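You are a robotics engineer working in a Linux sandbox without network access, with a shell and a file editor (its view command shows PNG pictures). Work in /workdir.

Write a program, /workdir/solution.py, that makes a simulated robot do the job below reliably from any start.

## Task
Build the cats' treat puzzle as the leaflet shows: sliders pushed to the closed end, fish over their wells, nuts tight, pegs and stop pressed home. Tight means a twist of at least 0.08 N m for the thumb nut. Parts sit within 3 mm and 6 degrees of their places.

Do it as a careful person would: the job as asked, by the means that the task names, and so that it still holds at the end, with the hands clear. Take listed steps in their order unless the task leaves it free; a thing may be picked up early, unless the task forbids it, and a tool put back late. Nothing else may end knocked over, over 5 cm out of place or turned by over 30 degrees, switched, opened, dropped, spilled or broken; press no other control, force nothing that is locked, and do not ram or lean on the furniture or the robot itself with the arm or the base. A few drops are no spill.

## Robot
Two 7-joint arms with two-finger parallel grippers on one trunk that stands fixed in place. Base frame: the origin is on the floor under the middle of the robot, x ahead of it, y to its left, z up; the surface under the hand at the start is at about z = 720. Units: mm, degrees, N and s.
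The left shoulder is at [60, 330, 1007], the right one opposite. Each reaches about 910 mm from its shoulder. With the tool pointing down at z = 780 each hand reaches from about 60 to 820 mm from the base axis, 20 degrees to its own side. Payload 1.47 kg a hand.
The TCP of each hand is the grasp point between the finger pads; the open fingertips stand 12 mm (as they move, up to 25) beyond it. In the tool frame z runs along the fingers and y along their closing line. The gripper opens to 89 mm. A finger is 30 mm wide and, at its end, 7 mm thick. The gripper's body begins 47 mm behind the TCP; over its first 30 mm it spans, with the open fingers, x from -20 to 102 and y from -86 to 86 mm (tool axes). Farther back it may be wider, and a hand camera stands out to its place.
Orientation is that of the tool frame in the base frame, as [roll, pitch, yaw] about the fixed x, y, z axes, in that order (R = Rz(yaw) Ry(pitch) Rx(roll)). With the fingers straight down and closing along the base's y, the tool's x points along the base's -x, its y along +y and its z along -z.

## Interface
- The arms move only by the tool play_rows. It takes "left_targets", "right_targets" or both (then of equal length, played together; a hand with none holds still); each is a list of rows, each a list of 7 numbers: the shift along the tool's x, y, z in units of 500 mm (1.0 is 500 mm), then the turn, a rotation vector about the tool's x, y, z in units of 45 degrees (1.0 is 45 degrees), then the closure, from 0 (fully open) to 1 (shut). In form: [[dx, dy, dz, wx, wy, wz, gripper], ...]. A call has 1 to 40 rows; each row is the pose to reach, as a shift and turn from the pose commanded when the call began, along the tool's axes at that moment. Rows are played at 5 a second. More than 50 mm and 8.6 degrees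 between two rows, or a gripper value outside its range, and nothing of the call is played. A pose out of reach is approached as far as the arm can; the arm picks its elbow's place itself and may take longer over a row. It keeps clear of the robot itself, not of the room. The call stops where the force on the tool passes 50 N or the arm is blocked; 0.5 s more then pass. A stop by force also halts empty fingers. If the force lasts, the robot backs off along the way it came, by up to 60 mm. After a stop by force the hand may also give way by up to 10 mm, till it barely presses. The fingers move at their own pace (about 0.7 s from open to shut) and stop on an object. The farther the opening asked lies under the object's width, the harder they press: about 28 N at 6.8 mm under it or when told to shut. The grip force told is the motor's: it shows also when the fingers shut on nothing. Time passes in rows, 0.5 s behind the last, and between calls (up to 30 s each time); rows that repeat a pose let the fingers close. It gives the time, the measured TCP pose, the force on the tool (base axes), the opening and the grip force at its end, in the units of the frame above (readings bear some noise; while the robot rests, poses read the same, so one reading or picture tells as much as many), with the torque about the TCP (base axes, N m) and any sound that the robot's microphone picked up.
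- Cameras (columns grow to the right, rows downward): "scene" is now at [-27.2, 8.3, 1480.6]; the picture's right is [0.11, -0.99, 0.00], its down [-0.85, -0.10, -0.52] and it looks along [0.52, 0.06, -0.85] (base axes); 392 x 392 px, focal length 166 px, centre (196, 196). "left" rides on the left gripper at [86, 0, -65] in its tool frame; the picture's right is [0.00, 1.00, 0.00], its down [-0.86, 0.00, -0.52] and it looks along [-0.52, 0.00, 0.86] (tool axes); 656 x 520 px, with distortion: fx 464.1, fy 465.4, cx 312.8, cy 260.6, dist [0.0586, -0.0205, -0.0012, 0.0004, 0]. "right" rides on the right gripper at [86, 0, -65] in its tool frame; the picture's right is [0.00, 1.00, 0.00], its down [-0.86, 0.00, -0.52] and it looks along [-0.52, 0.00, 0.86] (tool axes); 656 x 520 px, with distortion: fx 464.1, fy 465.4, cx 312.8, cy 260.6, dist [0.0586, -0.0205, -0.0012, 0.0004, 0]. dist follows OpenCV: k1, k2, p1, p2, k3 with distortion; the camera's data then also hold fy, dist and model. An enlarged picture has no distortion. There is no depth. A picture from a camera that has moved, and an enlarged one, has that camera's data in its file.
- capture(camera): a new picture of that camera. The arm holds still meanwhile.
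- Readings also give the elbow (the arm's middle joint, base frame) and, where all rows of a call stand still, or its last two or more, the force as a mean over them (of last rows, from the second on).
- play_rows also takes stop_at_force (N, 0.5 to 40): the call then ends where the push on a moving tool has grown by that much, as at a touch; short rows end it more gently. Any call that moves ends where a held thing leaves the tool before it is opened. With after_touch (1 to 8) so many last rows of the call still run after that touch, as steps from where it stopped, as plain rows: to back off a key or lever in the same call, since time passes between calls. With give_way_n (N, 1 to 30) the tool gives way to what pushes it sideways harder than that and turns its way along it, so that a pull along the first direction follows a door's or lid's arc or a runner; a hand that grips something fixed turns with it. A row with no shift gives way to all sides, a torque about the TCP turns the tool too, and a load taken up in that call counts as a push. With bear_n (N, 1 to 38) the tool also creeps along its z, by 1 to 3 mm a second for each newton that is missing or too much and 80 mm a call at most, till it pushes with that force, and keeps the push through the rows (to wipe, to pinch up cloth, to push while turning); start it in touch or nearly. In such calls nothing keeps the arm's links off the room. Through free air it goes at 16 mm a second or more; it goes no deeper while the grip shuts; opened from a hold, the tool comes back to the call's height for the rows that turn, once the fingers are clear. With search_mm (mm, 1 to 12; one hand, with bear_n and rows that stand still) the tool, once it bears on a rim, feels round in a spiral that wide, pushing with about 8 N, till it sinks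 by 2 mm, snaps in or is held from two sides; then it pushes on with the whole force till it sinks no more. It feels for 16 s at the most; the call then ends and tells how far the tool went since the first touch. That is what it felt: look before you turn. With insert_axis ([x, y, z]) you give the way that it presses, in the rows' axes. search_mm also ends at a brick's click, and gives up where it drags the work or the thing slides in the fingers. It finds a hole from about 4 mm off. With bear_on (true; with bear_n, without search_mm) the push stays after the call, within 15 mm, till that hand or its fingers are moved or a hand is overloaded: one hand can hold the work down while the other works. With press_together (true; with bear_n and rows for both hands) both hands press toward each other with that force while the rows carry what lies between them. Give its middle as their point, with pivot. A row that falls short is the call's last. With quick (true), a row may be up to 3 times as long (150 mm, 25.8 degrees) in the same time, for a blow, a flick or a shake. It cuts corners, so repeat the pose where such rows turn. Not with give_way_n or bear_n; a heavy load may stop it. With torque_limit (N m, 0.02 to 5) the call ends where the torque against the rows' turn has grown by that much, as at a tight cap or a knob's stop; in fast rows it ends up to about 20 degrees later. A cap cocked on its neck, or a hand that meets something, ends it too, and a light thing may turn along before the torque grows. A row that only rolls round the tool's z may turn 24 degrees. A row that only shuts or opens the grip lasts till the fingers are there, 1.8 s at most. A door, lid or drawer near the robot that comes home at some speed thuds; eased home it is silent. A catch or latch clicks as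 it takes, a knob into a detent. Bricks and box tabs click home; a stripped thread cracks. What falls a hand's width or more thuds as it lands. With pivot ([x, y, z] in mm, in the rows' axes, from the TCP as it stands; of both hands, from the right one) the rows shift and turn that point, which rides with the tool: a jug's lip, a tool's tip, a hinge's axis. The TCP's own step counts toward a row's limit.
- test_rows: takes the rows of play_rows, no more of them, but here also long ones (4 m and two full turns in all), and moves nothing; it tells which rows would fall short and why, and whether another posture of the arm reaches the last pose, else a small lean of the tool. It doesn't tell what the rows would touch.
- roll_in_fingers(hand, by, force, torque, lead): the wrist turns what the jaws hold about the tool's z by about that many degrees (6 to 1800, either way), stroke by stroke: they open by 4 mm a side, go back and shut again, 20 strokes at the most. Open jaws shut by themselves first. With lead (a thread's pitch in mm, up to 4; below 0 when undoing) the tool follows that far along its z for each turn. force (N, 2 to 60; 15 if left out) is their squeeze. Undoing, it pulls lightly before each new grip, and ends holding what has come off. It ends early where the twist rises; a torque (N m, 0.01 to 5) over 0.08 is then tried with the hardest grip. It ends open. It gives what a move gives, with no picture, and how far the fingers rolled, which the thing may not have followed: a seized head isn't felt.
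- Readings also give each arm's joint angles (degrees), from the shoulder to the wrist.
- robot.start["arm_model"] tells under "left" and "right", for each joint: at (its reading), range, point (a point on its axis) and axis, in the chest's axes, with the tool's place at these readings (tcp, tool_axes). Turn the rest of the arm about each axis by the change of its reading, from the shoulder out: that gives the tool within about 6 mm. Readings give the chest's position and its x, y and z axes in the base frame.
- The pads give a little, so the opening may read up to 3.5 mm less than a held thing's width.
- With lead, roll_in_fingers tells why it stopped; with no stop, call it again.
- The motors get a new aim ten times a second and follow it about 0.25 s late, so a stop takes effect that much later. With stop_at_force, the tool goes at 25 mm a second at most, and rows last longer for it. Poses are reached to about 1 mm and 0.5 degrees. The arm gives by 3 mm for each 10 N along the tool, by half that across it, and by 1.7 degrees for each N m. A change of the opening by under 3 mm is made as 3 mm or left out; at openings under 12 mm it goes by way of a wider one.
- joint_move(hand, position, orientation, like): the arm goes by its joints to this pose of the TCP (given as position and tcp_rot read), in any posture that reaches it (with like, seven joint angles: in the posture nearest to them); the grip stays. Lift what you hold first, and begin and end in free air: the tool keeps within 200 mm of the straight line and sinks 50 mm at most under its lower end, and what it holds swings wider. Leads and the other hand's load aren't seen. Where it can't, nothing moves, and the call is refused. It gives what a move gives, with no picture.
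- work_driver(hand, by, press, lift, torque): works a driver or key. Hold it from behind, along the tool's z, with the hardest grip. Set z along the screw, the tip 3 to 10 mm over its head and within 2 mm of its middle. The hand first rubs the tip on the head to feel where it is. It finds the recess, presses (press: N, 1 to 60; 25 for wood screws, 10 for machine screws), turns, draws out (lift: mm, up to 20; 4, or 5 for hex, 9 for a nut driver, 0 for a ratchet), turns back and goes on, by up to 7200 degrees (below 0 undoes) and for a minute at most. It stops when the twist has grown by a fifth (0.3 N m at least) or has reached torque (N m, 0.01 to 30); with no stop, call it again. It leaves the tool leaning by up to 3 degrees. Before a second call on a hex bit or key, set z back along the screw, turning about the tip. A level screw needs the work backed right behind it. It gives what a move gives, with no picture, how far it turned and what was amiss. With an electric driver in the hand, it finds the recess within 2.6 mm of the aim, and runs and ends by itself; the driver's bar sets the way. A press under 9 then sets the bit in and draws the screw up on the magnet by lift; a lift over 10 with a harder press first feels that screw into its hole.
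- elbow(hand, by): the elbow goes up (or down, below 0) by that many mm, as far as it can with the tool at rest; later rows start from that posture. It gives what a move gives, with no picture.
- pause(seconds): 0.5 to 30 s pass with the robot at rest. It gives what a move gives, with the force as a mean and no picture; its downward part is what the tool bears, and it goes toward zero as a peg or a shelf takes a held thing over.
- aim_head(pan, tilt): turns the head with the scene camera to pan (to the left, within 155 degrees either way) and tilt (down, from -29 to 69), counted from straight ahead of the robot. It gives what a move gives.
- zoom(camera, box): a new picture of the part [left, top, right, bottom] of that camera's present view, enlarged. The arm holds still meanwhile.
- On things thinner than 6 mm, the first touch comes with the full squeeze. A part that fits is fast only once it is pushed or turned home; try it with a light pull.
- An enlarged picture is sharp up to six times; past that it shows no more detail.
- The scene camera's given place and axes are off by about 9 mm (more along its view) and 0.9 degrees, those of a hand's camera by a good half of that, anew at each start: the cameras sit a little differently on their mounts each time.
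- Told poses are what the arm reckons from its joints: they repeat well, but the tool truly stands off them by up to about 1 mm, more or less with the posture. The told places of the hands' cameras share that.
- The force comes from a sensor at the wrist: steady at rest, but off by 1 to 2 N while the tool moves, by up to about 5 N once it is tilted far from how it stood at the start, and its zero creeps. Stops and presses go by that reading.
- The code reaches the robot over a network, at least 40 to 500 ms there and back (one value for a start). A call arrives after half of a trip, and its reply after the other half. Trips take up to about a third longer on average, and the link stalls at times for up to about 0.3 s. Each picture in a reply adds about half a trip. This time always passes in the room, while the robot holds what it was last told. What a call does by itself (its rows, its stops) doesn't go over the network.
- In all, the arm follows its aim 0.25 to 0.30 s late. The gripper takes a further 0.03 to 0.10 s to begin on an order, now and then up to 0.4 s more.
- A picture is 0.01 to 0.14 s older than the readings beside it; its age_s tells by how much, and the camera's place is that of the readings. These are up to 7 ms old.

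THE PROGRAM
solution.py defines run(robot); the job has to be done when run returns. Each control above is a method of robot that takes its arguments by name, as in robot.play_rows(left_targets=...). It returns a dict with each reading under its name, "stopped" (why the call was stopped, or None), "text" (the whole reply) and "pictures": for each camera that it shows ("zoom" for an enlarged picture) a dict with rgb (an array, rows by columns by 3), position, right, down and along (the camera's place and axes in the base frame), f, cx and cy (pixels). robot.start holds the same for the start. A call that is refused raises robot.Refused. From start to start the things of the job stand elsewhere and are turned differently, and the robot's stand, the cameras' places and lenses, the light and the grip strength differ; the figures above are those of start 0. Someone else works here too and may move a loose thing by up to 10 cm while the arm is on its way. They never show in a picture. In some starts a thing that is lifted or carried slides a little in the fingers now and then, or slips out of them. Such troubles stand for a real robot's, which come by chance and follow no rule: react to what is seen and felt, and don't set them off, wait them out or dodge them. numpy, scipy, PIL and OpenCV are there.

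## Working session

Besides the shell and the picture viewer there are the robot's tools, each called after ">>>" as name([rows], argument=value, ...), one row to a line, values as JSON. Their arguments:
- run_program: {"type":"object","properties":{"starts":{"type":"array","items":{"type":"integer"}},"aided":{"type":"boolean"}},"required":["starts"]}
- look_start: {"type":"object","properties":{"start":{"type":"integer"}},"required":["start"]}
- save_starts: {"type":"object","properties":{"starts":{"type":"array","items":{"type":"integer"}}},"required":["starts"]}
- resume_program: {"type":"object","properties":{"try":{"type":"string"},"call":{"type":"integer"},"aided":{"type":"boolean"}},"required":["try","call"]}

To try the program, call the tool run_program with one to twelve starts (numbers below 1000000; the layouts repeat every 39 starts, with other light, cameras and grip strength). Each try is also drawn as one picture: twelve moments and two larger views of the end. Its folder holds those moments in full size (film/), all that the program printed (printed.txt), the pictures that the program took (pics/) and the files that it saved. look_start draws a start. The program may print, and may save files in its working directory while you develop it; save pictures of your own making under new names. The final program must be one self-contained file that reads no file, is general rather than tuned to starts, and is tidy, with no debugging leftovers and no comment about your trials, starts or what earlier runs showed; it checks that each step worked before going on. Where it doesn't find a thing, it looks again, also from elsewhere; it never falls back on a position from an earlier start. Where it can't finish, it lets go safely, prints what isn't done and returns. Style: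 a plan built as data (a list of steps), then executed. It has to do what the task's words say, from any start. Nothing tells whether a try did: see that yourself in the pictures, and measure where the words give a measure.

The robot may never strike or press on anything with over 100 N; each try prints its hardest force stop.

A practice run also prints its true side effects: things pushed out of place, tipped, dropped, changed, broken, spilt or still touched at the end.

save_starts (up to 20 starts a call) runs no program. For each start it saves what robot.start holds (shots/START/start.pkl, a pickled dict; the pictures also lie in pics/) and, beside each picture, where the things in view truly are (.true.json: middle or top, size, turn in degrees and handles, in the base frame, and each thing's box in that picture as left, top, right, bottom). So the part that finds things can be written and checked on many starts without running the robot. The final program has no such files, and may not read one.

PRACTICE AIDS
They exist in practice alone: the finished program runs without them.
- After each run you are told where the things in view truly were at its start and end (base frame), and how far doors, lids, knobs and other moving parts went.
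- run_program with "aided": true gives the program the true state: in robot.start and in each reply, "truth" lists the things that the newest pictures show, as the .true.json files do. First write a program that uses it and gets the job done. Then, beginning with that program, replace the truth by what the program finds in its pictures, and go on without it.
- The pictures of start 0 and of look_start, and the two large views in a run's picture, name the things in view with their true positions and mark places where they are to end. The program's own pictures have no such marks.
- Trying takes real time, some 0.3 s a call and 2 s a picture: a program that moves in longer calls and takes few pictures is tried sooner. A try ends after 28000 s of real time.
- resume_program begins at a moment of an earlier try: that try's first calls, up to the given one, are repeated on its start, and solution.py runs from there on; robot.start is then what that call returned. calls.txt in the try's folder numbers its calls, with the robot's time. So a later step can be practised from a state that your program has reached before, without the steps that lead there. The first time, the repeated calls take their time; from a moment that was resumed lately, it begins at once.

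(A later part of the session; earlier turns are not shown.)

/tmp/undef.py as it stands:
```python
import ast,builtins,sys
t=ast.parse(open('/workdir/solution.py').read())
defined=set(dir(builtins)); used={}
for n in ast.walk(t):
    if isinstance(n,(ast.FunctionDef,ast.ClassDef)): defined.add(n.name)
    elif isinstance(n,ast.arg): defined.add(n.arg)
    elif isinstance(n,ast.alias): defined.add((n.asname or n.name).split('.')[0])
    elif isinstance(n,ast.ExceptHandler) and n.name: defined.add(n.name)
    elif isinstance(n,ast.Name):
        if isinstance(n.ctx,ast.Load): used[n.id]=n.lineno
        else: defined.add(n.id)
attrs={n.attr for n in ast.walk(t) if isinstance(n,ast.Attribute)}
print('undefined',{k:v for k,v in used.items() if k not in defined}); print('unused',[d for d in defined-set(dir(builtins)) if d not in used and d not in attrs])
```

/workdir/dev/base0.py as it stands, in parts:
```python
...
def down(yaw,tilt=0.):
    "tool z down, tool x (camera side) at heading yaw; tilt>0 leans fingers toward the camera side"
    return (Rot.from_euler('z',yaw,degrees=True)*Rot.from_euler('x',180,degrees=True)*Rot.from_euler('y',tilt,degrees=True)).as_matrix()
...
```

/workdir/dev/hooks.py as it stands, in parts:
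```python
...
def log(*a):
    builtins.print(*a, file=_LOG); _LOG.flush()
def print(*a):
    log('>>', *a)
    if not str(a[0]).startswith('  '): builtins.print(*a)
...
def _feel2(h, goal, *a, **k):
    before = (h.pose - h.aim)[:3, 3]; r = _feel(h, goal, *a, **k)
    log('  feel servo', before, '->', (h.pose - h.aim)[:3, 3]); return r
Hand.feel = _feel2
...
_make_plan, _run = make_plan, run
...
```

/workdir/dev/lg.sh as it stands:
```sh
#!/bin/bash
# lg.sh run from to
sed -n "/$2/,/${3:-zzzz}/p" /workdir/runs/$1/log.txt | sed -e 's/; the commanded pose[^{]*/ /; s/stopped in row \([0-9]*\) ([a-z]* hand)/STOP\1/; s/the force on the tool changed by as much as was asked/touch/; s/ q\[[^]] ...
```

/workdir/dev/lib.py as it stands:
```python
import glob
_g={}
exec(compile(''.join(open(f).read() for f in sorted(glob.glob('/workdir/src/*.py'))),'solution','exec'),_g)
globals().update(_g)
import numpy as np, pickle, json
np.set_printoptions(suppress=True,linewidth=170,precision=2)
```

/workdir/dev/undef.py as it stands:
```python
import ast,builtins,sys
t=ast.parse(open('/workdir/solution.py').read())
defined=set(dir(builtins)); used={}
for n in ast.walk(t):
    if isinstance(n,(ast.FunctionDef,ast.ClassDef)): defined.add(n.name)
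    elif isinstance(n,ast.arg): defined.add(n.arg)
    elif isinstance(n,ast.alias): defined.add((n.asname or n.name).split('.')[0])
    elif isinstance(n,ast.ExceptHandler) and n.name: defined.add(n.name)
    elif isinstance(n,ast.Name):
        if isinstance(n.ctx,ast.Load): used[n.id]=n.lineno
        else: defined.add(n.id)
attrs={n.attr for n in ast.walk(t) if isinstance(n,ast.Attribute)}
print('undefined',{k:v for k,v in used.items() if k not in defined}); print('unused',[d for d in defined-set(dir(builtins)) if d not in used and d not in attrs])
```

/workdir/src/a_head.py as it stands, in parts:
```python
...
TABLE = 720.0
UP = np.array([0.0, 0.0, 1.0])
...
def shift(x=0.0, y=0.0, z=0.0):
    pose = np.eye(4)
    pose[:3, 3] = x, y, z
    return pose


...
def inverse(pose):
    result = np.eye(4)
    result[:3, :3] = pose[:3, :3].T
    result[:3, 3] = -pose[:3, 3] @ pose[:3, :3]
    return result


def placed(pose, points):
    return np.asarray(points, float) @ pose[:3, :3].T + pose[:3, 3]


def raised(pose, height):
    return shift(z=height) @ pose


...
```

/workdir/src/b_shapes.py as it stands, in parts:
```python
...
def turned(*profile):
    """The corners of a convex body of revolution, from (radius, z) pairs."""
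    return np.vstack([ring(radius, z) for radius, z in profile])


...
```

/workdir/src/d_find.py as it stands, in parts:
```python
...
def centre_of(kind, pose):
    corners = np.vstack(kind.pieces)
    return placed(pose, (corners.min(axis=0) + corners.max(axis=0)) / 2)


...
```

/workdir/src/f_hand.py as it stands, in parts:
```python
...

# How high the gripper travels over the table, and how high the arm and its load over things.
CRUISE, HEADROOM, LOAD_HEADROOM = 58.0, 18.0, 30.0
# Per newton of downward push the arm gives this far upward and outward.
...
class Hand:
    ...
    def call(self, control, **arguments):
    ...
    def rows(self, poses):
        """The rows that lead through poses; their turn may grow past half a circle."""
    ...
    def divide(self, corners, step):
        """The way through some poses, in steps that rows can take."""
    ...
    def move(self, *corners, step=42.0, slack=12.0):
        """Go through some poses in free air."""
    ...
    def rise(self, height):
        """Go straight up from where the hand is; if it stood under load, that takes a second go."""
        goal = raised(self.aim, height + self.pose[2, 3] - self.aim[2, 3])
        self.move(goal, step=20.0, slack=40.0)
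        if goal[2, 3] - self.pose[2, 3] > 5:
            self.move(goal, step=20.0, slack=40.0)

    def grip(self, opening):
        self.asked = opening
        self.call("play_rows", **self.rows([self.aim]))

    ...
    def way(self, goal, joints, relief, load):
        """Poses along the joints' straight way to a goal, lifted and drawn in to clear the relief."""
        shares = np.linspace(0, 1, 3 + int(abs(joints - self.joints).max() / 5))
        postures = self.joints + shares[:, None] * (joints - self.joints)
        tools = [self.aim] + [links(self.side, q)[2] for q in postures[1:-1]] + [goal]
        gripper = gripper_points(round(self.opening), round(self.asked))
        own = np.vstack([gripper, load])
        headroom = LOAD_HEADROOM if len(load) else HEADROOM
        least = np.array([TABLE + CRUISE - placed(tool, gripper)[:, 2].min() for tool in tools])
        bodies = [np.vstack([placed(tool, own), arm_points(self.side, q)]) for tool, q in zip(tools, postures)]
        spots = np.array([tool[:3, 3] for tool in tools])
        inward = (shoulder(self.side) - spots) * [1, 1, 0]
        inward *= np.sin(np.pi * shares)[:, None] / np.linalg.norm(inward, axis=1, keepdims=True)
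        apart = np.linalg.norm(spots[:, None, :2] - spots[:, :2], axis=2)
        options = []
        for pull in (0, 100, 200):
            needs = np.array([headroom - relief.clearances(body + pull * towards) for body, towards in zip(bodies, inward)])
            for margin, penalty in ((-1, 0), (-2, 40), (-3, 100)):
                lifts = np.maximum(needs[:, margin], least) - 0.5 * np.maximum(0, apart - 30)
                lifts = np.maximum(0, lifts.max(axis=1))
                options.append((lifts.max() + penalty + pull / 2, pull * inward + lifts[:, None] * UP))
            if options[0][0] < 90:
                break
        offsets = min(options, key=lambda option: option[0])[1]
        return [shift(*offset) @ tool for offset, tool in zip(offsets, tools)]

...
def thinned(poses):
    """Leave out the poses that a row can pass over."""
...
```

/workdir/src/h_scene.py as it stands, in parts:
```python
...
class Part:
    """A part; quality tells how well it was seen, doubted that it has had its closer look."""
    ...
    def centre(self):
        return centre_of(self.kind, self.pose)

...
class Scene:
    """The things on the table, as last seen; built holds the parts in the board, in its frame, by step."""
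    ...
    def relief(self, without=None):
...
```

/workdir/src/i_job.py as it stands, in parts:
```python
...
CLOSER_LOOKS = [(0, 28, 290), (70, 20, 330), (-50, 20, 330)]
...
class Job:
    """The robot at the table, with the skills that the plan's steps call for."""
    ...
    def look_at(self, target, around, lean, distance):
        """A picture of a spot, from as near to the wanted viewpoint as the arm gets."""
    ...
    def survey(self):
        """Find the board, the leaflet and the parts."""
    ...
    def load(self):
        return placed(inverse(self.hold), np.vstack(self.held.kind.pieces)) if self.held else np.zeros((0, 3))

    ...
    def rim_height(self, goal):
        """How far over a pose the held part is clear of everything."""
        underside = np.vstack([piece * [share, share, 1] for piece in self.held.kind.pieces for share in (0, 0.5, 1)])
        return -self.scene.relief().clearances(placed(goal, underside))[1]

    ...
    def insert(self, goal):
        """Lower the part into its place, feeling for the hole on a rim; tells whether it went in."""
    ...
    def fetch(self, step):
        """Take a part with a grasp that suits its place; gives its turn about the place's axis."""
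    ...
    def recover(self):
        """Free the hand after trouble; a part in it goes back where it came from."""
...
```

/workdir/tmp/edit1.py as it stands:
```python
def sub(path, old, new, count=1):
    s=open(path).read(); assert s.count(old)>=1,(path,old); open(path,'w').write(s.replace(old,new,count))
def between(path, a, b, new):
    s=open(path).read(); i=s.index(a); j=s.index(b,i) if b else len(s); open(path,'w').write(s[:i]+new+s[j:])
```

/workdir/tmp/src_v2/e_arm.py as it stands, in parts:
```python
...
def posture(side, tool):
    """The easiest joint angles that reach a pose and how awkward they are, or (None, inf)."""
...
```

View /workdir/tmp/a.png

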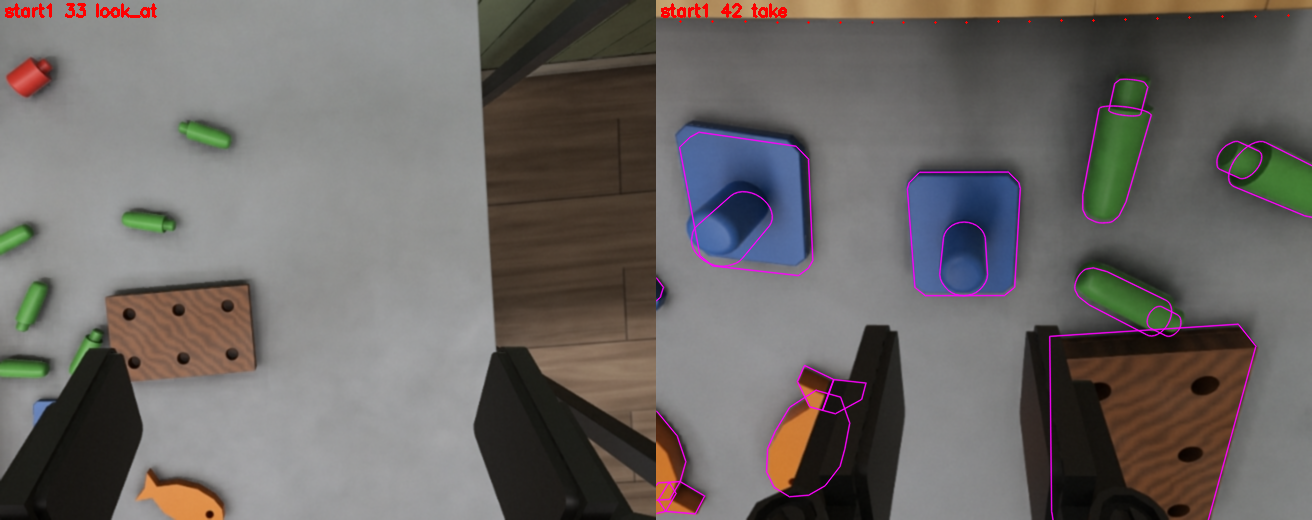

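```bash
cd /workdir && ls runs/013_start36/v04* | tr '\n' ' '; python dev/show.py tmp/a.png 2 1.3 013_start36:$(ls runs/013_start36/v04* | tail -3 | head -1 | sed 's/.*v0*\([0-9]*\).pkl/\1/') 438
```

```text
runs/013_start36/v0406.pkl runs/013_start36/v0417.pkl runs/013_start36/v0438.pkl runs/013_start36/v0477.pkl 
```

View /workdir/tmp/a.png

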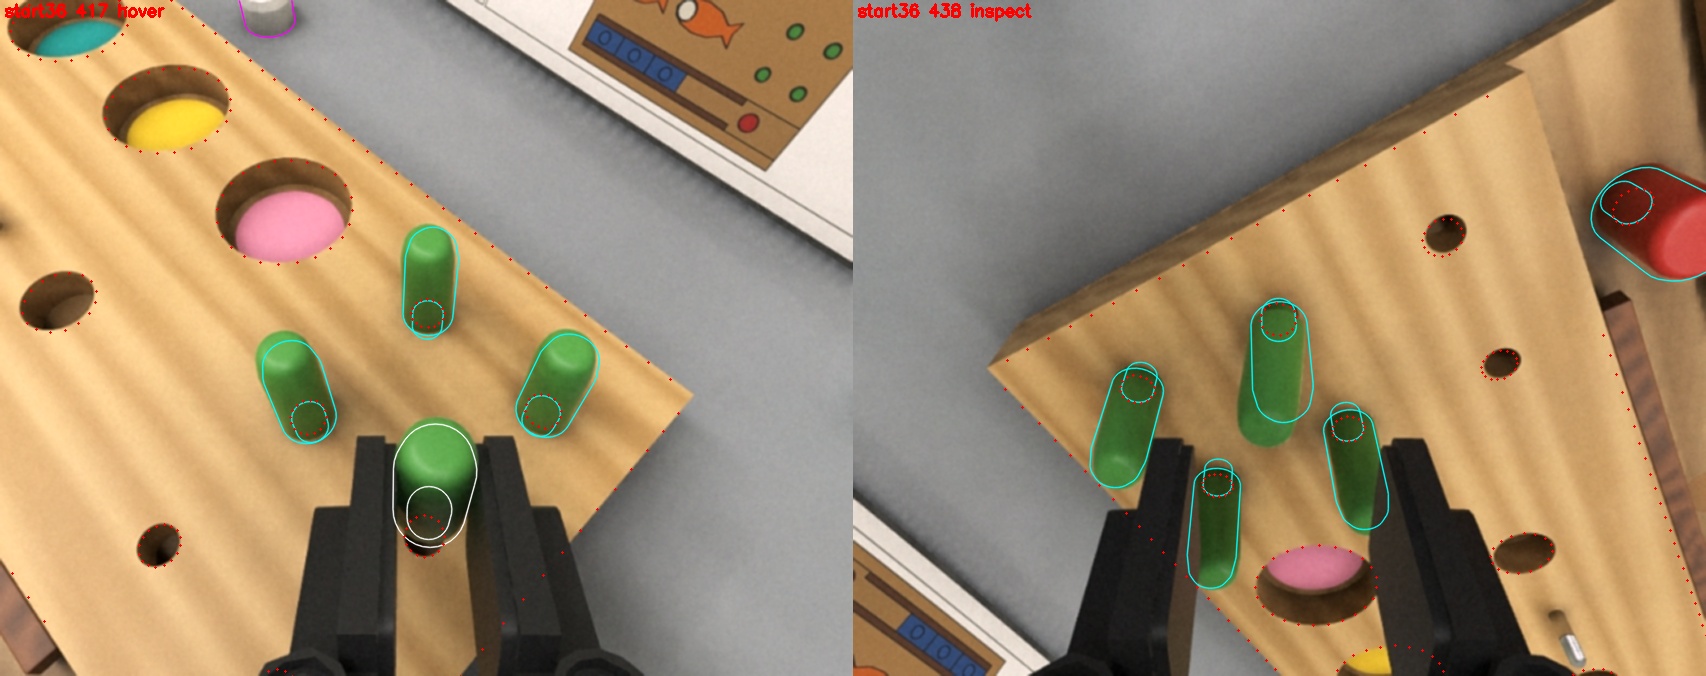

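```bash
cd /workdir && W=140 dev/lg.sh 013_start36 '#417' '#431' | grep -v "^feel"; for r in 013_start1 013_start19 013_start36; do grep -A5 "^  held" runs/$r/log.txt | grep "force': 7" | sed 's/.* p\[/p[/; s/ q\[[^]]*\]//; s/stopped.*//' | cut -c1-110; done; grep -h "feel servo" runs/013*/log.txt | sed 's/[][]/ /g; s/->//; s/feel servo//' | python -c "
import sys,numpy as np
a=np.loadtxt(sys.stdin); print(len(a),a.std(0).round(2),np.corrcoef(a[:,0],a[:,3])[0,1],np.corrcoef(a[:,1],a[:,4])[0,1])"
```

```text
#417 capture left
held q0.70/0.70 [0.6 0.  0.5 0.2 0.7 0. ] true-est [-0.5 -0.4  0.1]
edges wood q0.65 [0.5 1.3 0. ] yaw 0.06
#418 t640 play l n1  p[578.5,-84.5,791.2] f[-0.2,-0.2,0.5] w14.9 T[594.0,-68.0,779.0]/1  
#419 t642 play l n11 {'F': 7.0} p[578.3,-83.9,785.0] f[-0.1,-0.2,0.6] w14.9 T[594.0,-68.0,772.0]/1 STOP7: touch 
#420 t643 play l n2  p[579.4,-81.7,789.4] f[-0.2,-0.2,-0.1] w14.9 T[595.0,-66.0,777.0]/2  
#421 t645 play l n10 {'F': 7.0} p[579.4,-82.0,785.1] f[-0.2,0.0,0.7] w14.9 T[595.0,-66.0,773.0]/1 STOP6: touch 
#422 t646 play l n2  p[577.0,-81.6,788.9] f[0.1,-0.4,0.6] w14.9 T[593.0,-66.0,776.0]/2  
#423 t648 play l n10 {'F': 7.0} p[577.1,-82.1,785.3] f[0.0,0.3,1.0] w14.9 T[593.0,-66.0,773.0]/2 STOP6: touch 
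#424 t649 play l n2  p[577.0,-82.6,789.4] f[0.0,-0.1,0.5] w14.9 T[592.0,-67.0,777.0]/2  
#425 t651 play l n10 {'F': 7.0} p[576.5,-82.6,785.3] f[-0.3,-0.1,1.0] w14.9 T[592.0,-67.0,773.0]/2 STOP6: touch 
#426 t652 play l n2  p[576.6,-84.6,789.3] f[-0.2,-0.4,0.1] w14.9 T[592.0,-69.0,777.0]/2  
#427 t653 play l n10 {'F': 7.0} p[577.1,-85.3,784.9] f[-0.3,0.0,1.0] w14.9 T[593.0,-69.0,772.0]/2 STOP6: touch 
#428 t654 play l n2  p[578.6,-85.6,788.6] f[-0.1,-0.1,-0.1] w14.9 T[594.0,-70.0,776.0]/2  
#429 t656 play l n10 {'F': 7.0} p[578.5,-86.0,785.0] f[0.1,-0.4,0.5] w14.9 T[594.0,-70.0,772.0]/1 STOP6: touch 
#430 t657 play l n2  p[580.4,-84.8,788.8] f[-0.1,-0.4,-0.1] w14.9 T[596.0,-69.0,776.0]/2  
#431 t659 play l n10 {'F': 7.0} p[579.7,-83.7,783.0] f[-0.8,0.6,0.4] w14.9 T[595.0,-68.0,770.0]/3 STOP6: touch 
p[618.5, -273.9, 761.3] f[0.4, 0.0, 0.6] w21.1  
p[638.7, 201.9, 778.2] f[0.2, -0.4, 0.8] w21.6 T[639.0, 202.0, 747.0]/1 
p[578.9, 212.8, 783.3] f[1.5, 1.0, 0.5] w15.2 T[591.0, 231.0, 768.0]/2 
p[529.2, 217.5, 782.5] f[1.4, 0.7, -0.9] w15.2 T[542.0, 236.0, 769.0]/2 
p[591.7, 159.8, 781.1] f[0.1, 0.0, -0.2] w14.7 T[587.0, 183.0, 770.0]/2 
p[469.5, 247.4, 784.1] f[0.7, -0.2, 0.1] w14.7  
p[607.6, -374.7, 763.8] f[0.7, 0.1, 0.4] w21.5 T[603.0, -355.0, 744.0]/0 
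p[370.5, 72.8, 777.1] f[0.0, 0.0, 0.3] w21.5 T[371.0, 73.0, 746.0]/0 
p[388.5, 44.0, 783.4] f[0.1, 0.5, -3.3] w15.1 T[395.0, 22.0, 769.0]/2 
p[335.1, 42.5, 782.6] f[-0.1, 0.3, -2.4] w15.1 T[347.0, 23.0, 769.0]/2 
p[415.0, -33.0, 783.5] f[0.1, 1.3, -2.3] w15.1 T[394.0, -28.0, 769.0]/1 
p[419.0, -70.6, 778.5] f[0.6, 0.0, -1.0] w14.8 T[395.0, -77.0, 768.0]/3 
p[637.6, -306.9, 762.7] f[1.1, 1.5, 1.3] w21.9 T[635.0, -325.0, 744.0]/1 
p[495.3, -44.8, 784.0] f[-0.1, -0.1, -0.2] w21.3 T[495.0, -45.0, 753.0]/1 
p[649.6, -42.9, 782.2] f[-1.2, 0.0, -0.1] w15.1 T[643.0, -21.0, 770.0]/1 
p[649.7, -42.5, 780.4] f[-1.0, 0.0, -0.5] w15.1 T[643.0, -21.0, 770.0]/1 
p[649.4, -42.1, 779.8] f[-1.2, 0.4, -0.7] w15.1 T[643.0, -20.0, 770.0]/3 
p[649.2, -41.6, 784.4] f[-1.2, 0.2, -0.8] w14.9 T[643.0, -20.0, 770.0]/2 
p[649.3, -42.0, 783.3] f[-1.3, 0.1, -0.8] w14.9 T[643.0, -20.0, 770.0]/1 
p[648.7, -41.2, 785.6] f[-1.3, 0.0, -0.4] w14.9 T[642.0, -19.0, 773.0]/1 
p[622.6, -9.0, 781.2] f[-0.3, -0.4, 1.1] w15.1 T[642.0, -20.0, 770.0]/2 
p[624.8, -79.1, 783.7] f[0.0, -0.4, -3.3] w15.1 T[644.0, -67.0, 769.0]/2 
p[583.3, -4.6, 787.0] f[1.4, 0.6, -1.6] w15.1 T[593.0, -22.0, 769.0]/1 
p[578.3, -83.9, 785.0] f[-0.1, -0.2, 0.6] w14.9 T[594.0, -68.0, 772.0]/1 
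122 [0.3  0.3  0.37 0.39 0.38 0.3 ] 0.187289941300489 0.19702791310917625
```

```bash
cd /workdir && python - <<'EOF'
import sys; sys.path.insert(0,'/workdir/tmp')
from edit1 import *
p='src/f_hand.py'
sub(p,'''# How high the gripper travels over the table, and how high the arm and its load over things.
CRUISE, HEADROOM, LOAD_HEADROOM = 58.0, 18.0, 30.0''','''# How high the gripper travels over the table, how high over things, and how far a load may slide down.
CRUISE, HEADROOM, SAG = 58.0, 18.0, 10.0''')
sub(p,'''        headroom = LOAD_HEADROOM if len(load) else HEADROOM
''','')
sub(p,'[headroom - relief','[HEADROOM - relief')
sub(p,'own = np.vstack([gripper, load])','own = np.vstack([gripper, load, load + SAG * -UP @ self.aim[:3, :3]])')
EOF
cat > tmp/x_drop.py <<'EOF'
import random
def _drop_step(job, step, rng):
    scene = job.scene
    place = step.places[0] @ job.fetch(step)
    hand, goal = job.hand, scene.board @ place
    tool = raised(goal @ job.hold, job.rim_height(goal) + 22)
    joints, _ = posture(hand.side, tool)
    way = hand.way(tool, joints, scene.relief(), job.load())
    hand.move(way[0], step=25)
    poses = hand.divide(thinned(way) + [tool], 42)
    share = rng.uniform(0.35, 0.97); k = int(share * len(poses))
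    if k > 12: hand.move(*poses[:k - 10]); poses = hand.divide(poses[k - 10:], 48); k = min(10, len(poses) - 1)
    poses = poses[:k + 2]; rows = hand.rows(poses)
    for r in rows[hand.side + '_targets'][k:]: r[6] = 1 - (job.width + 14) / 89
    at = poses[min(k + 1, len(poses) - 1)] @ inverse(job.hold)
    hand.call('play_rows', **rows); hand.aim = hand.pose; hand.asked = job.width + 14; job.held = None
    hand.grip(hand.asked); hand.rise(40)
    spot = centre_of(step.kind, at); log(' DROPPED', step.kind.name, 'share %.2f' % share, spot, placed(inverse(scene.board), spot))
    spot[2] = TABLE + 20
    _ST['dropping'] = True
    for look in CLOSER_LOOKS:
        try: job.look_at(spot, *look)
        except OutOfReach: continue
        near = [t for t in _ST['truth'] or [] if step.kind.name in t['name'] and all(np.linalg.norm(np.array(t['centre']) - p.centre()) > 12 for p in scene.loose if step.kind.name in p.kind.name)]
        if near:
            t = min(near, key=lambda t: np.linalg.norm(np.array(t['centre']) - spot)); spot = np.array(t['centre'], float); found = t
            log(' LIES', _ST['n'], t['name'], t['centre'], placed(inverse(scene.board), spot), 'tilt', t.get('tilt'), 'yaw', t['yaw'], t['foot_top_z'])
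    if near:
        r = max(found['size']) / 2
        fake = step.kind._replace(name='x ' + step.kind.name, pieces=[turned((r, found['foot_top_z'][0] - spot[2]), (r, found['foot_top_z'][1] - spot[2]))])
        scene.loose.append(Part(fake, shift(*spot)))
_upd = Scene.update
def _update(self, view, kinds, on_board=False):
    _upd(self, view, kinds, on_board)
    fakes = [p for p in self.loose if p.kind.name.startswith('x ')]
    self.loose = [p for p in self.loose if not any(f.kind.name[2:] == p.kind.name and np.linalg.norm(f.centre() - p.centre()) < 25 for f in fakes)]
Scene.update = _update
def _run(robot):
    job = Job(robot); job.survey(); rng = random.Random(int(job.scene.board[0, 3]))
    for step in _make_plan(job.scene.board):
        if step.words[:4] == 'stop' or step.words[:5] in ('peg 5', 'peg 6'): continue
        log(f"== {step.words} t={_ST['t']:.0f} real={time.time()-_T0:.0f}")
        try: _drop_step(job, step, rng)
        except Trouble as e:
            print(step.words, str(e)[:90])
            with contextlib.suppress(Trouble): job.recover()
EOF
python dev/build.py "True" tmp/x_drop.py && python dev/undef.py
```

```text
1944 lines
undefined {}
unused ['w', '_', '_PICS', '__getattr__']
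```

```bash
cd /workdir; ls; wc -l src/*.py; cat tmp/x_drop.py
```

```text
dev
pics
runs
shots
solution.py
src
start0
tmp
  111 src/a_head.py
  136 src/b_shapes.py
  272 src/c_vision.py
  224 src/d_find.py
  124 src/e_arm.py
  216 src/f_hand.py
   77 src/g_plan.py
   97 src/h_scene.py
  539 src/i_job.py
 1796 total
import random
def _drop_step(job, step, rng):
    scene = job.scene
    place = step.places[0] @ job.fetch(step)
    hand, goal = job.hand, scene.board @ place
    tool = raised(goal @ job.hold, job.rim_height(goal) + 22)
    joints, _ = posture(hand.side, tool)
    way = hand.way(tool, joints, scene.relief(), job.load())
    hand.move(way[0], step=25)
    poses = hand.divide(thinned(way) + [tool], 42)
    share = rng.uniform(0.35, 0.97); k = int(share * len(poses))
    if k > 12: hand.move(*poses[:k - 10]); poses = hand.divide(poses[k - 10:], 48); k = min(10, len(poses) - 1)
    poses = poses[:k + 2]; rows = hand.rows(poses)
    for r in rows[hand.side + '_targets'][k:]: r[6] = 1 - (job.width + 14) / 89
    at = poses[min(k + 1, len(poses) - 1)] @ inverse(job.hold)
    hand.call('play_rows', **rows); hand.aim = hand.pose; hand.asked = job.width + 14; job.held = None
    hand.grip(hand.asked); hand.rise(40)
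    spot = centre_of(step.kind, at); log(' DROPPED', step.kind.name, 'share %.2f' % share, spot, placed(inverse(scene.board), spot))
    spot[2] = TABLE + 20
    _ST['dropping'] = True
    for look in CLOSER_LOOKS:
        try: job.look_at(spot, *look)
        except OutOfReach: continue
        near = [t for t in _ST['truth'] or [] if step.kind.name in t['name'] and all(np.linalg.norm(np.array(t['centre']) - p.centre()) > 12 for p in scene.loose if step.kind.name in p.kind.name)]
        if near:
            t = min(near, key=lambda t: np.linalg.norm(np.array(t['centre']) - spot)); spot = np.array(t['centre'], float); found = t
            log(' LIES', _ST['n'], t['name'], t['centre'], placed(inverse(scene.board), spot), 'tilt', t.get('tilt'), 'yaw', t['yaw'], t['foot_top_z'])
    if near:
        r = max(found['size']) / 2
        fake = step.kind._replace(name='x ' + step.kind.name, pieces=[turned((r, found['foot_top_z'][0] - spot[2]), (r, found['foot_top_z'][1] - spot[2]))])
        scene.loose.append(Part(fake, shift(*spot)))
_upd = Scene.update
def _update(self, view, kinds, on_board=False):
    _upd(self, view, kinds, on_board)
    fakes = [p for p in self.loose if p.kind.name.startswith('x ')]
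    self.loose = [p for p in self.loose if not any(f.kind.name[2:] == p.kind.name and np.linalg.norm(f.centre() - p.centre()) < 25 for f in fakes)]
Scene.update = _update
def _run(robot):
    job = Job(robot); job.survey(); rng = random.Random(int(job.scene.board[0, 3]))
    for step in _make_plan(job.scene.board):
        if step.words[:4] == 'stop' or step.words[:5] in ('peg 5', 'peg 6'): continue
        log(f"== {step.words} t={_ST['t']:.0f} real={time.time()-_T0:.0f}")
        try: _drop_step(job, step, rng)
        except Trouble as e:
            print(step.words, str(e)[:90])
            with contextlib.suppress(Trouble): job.recover()
```

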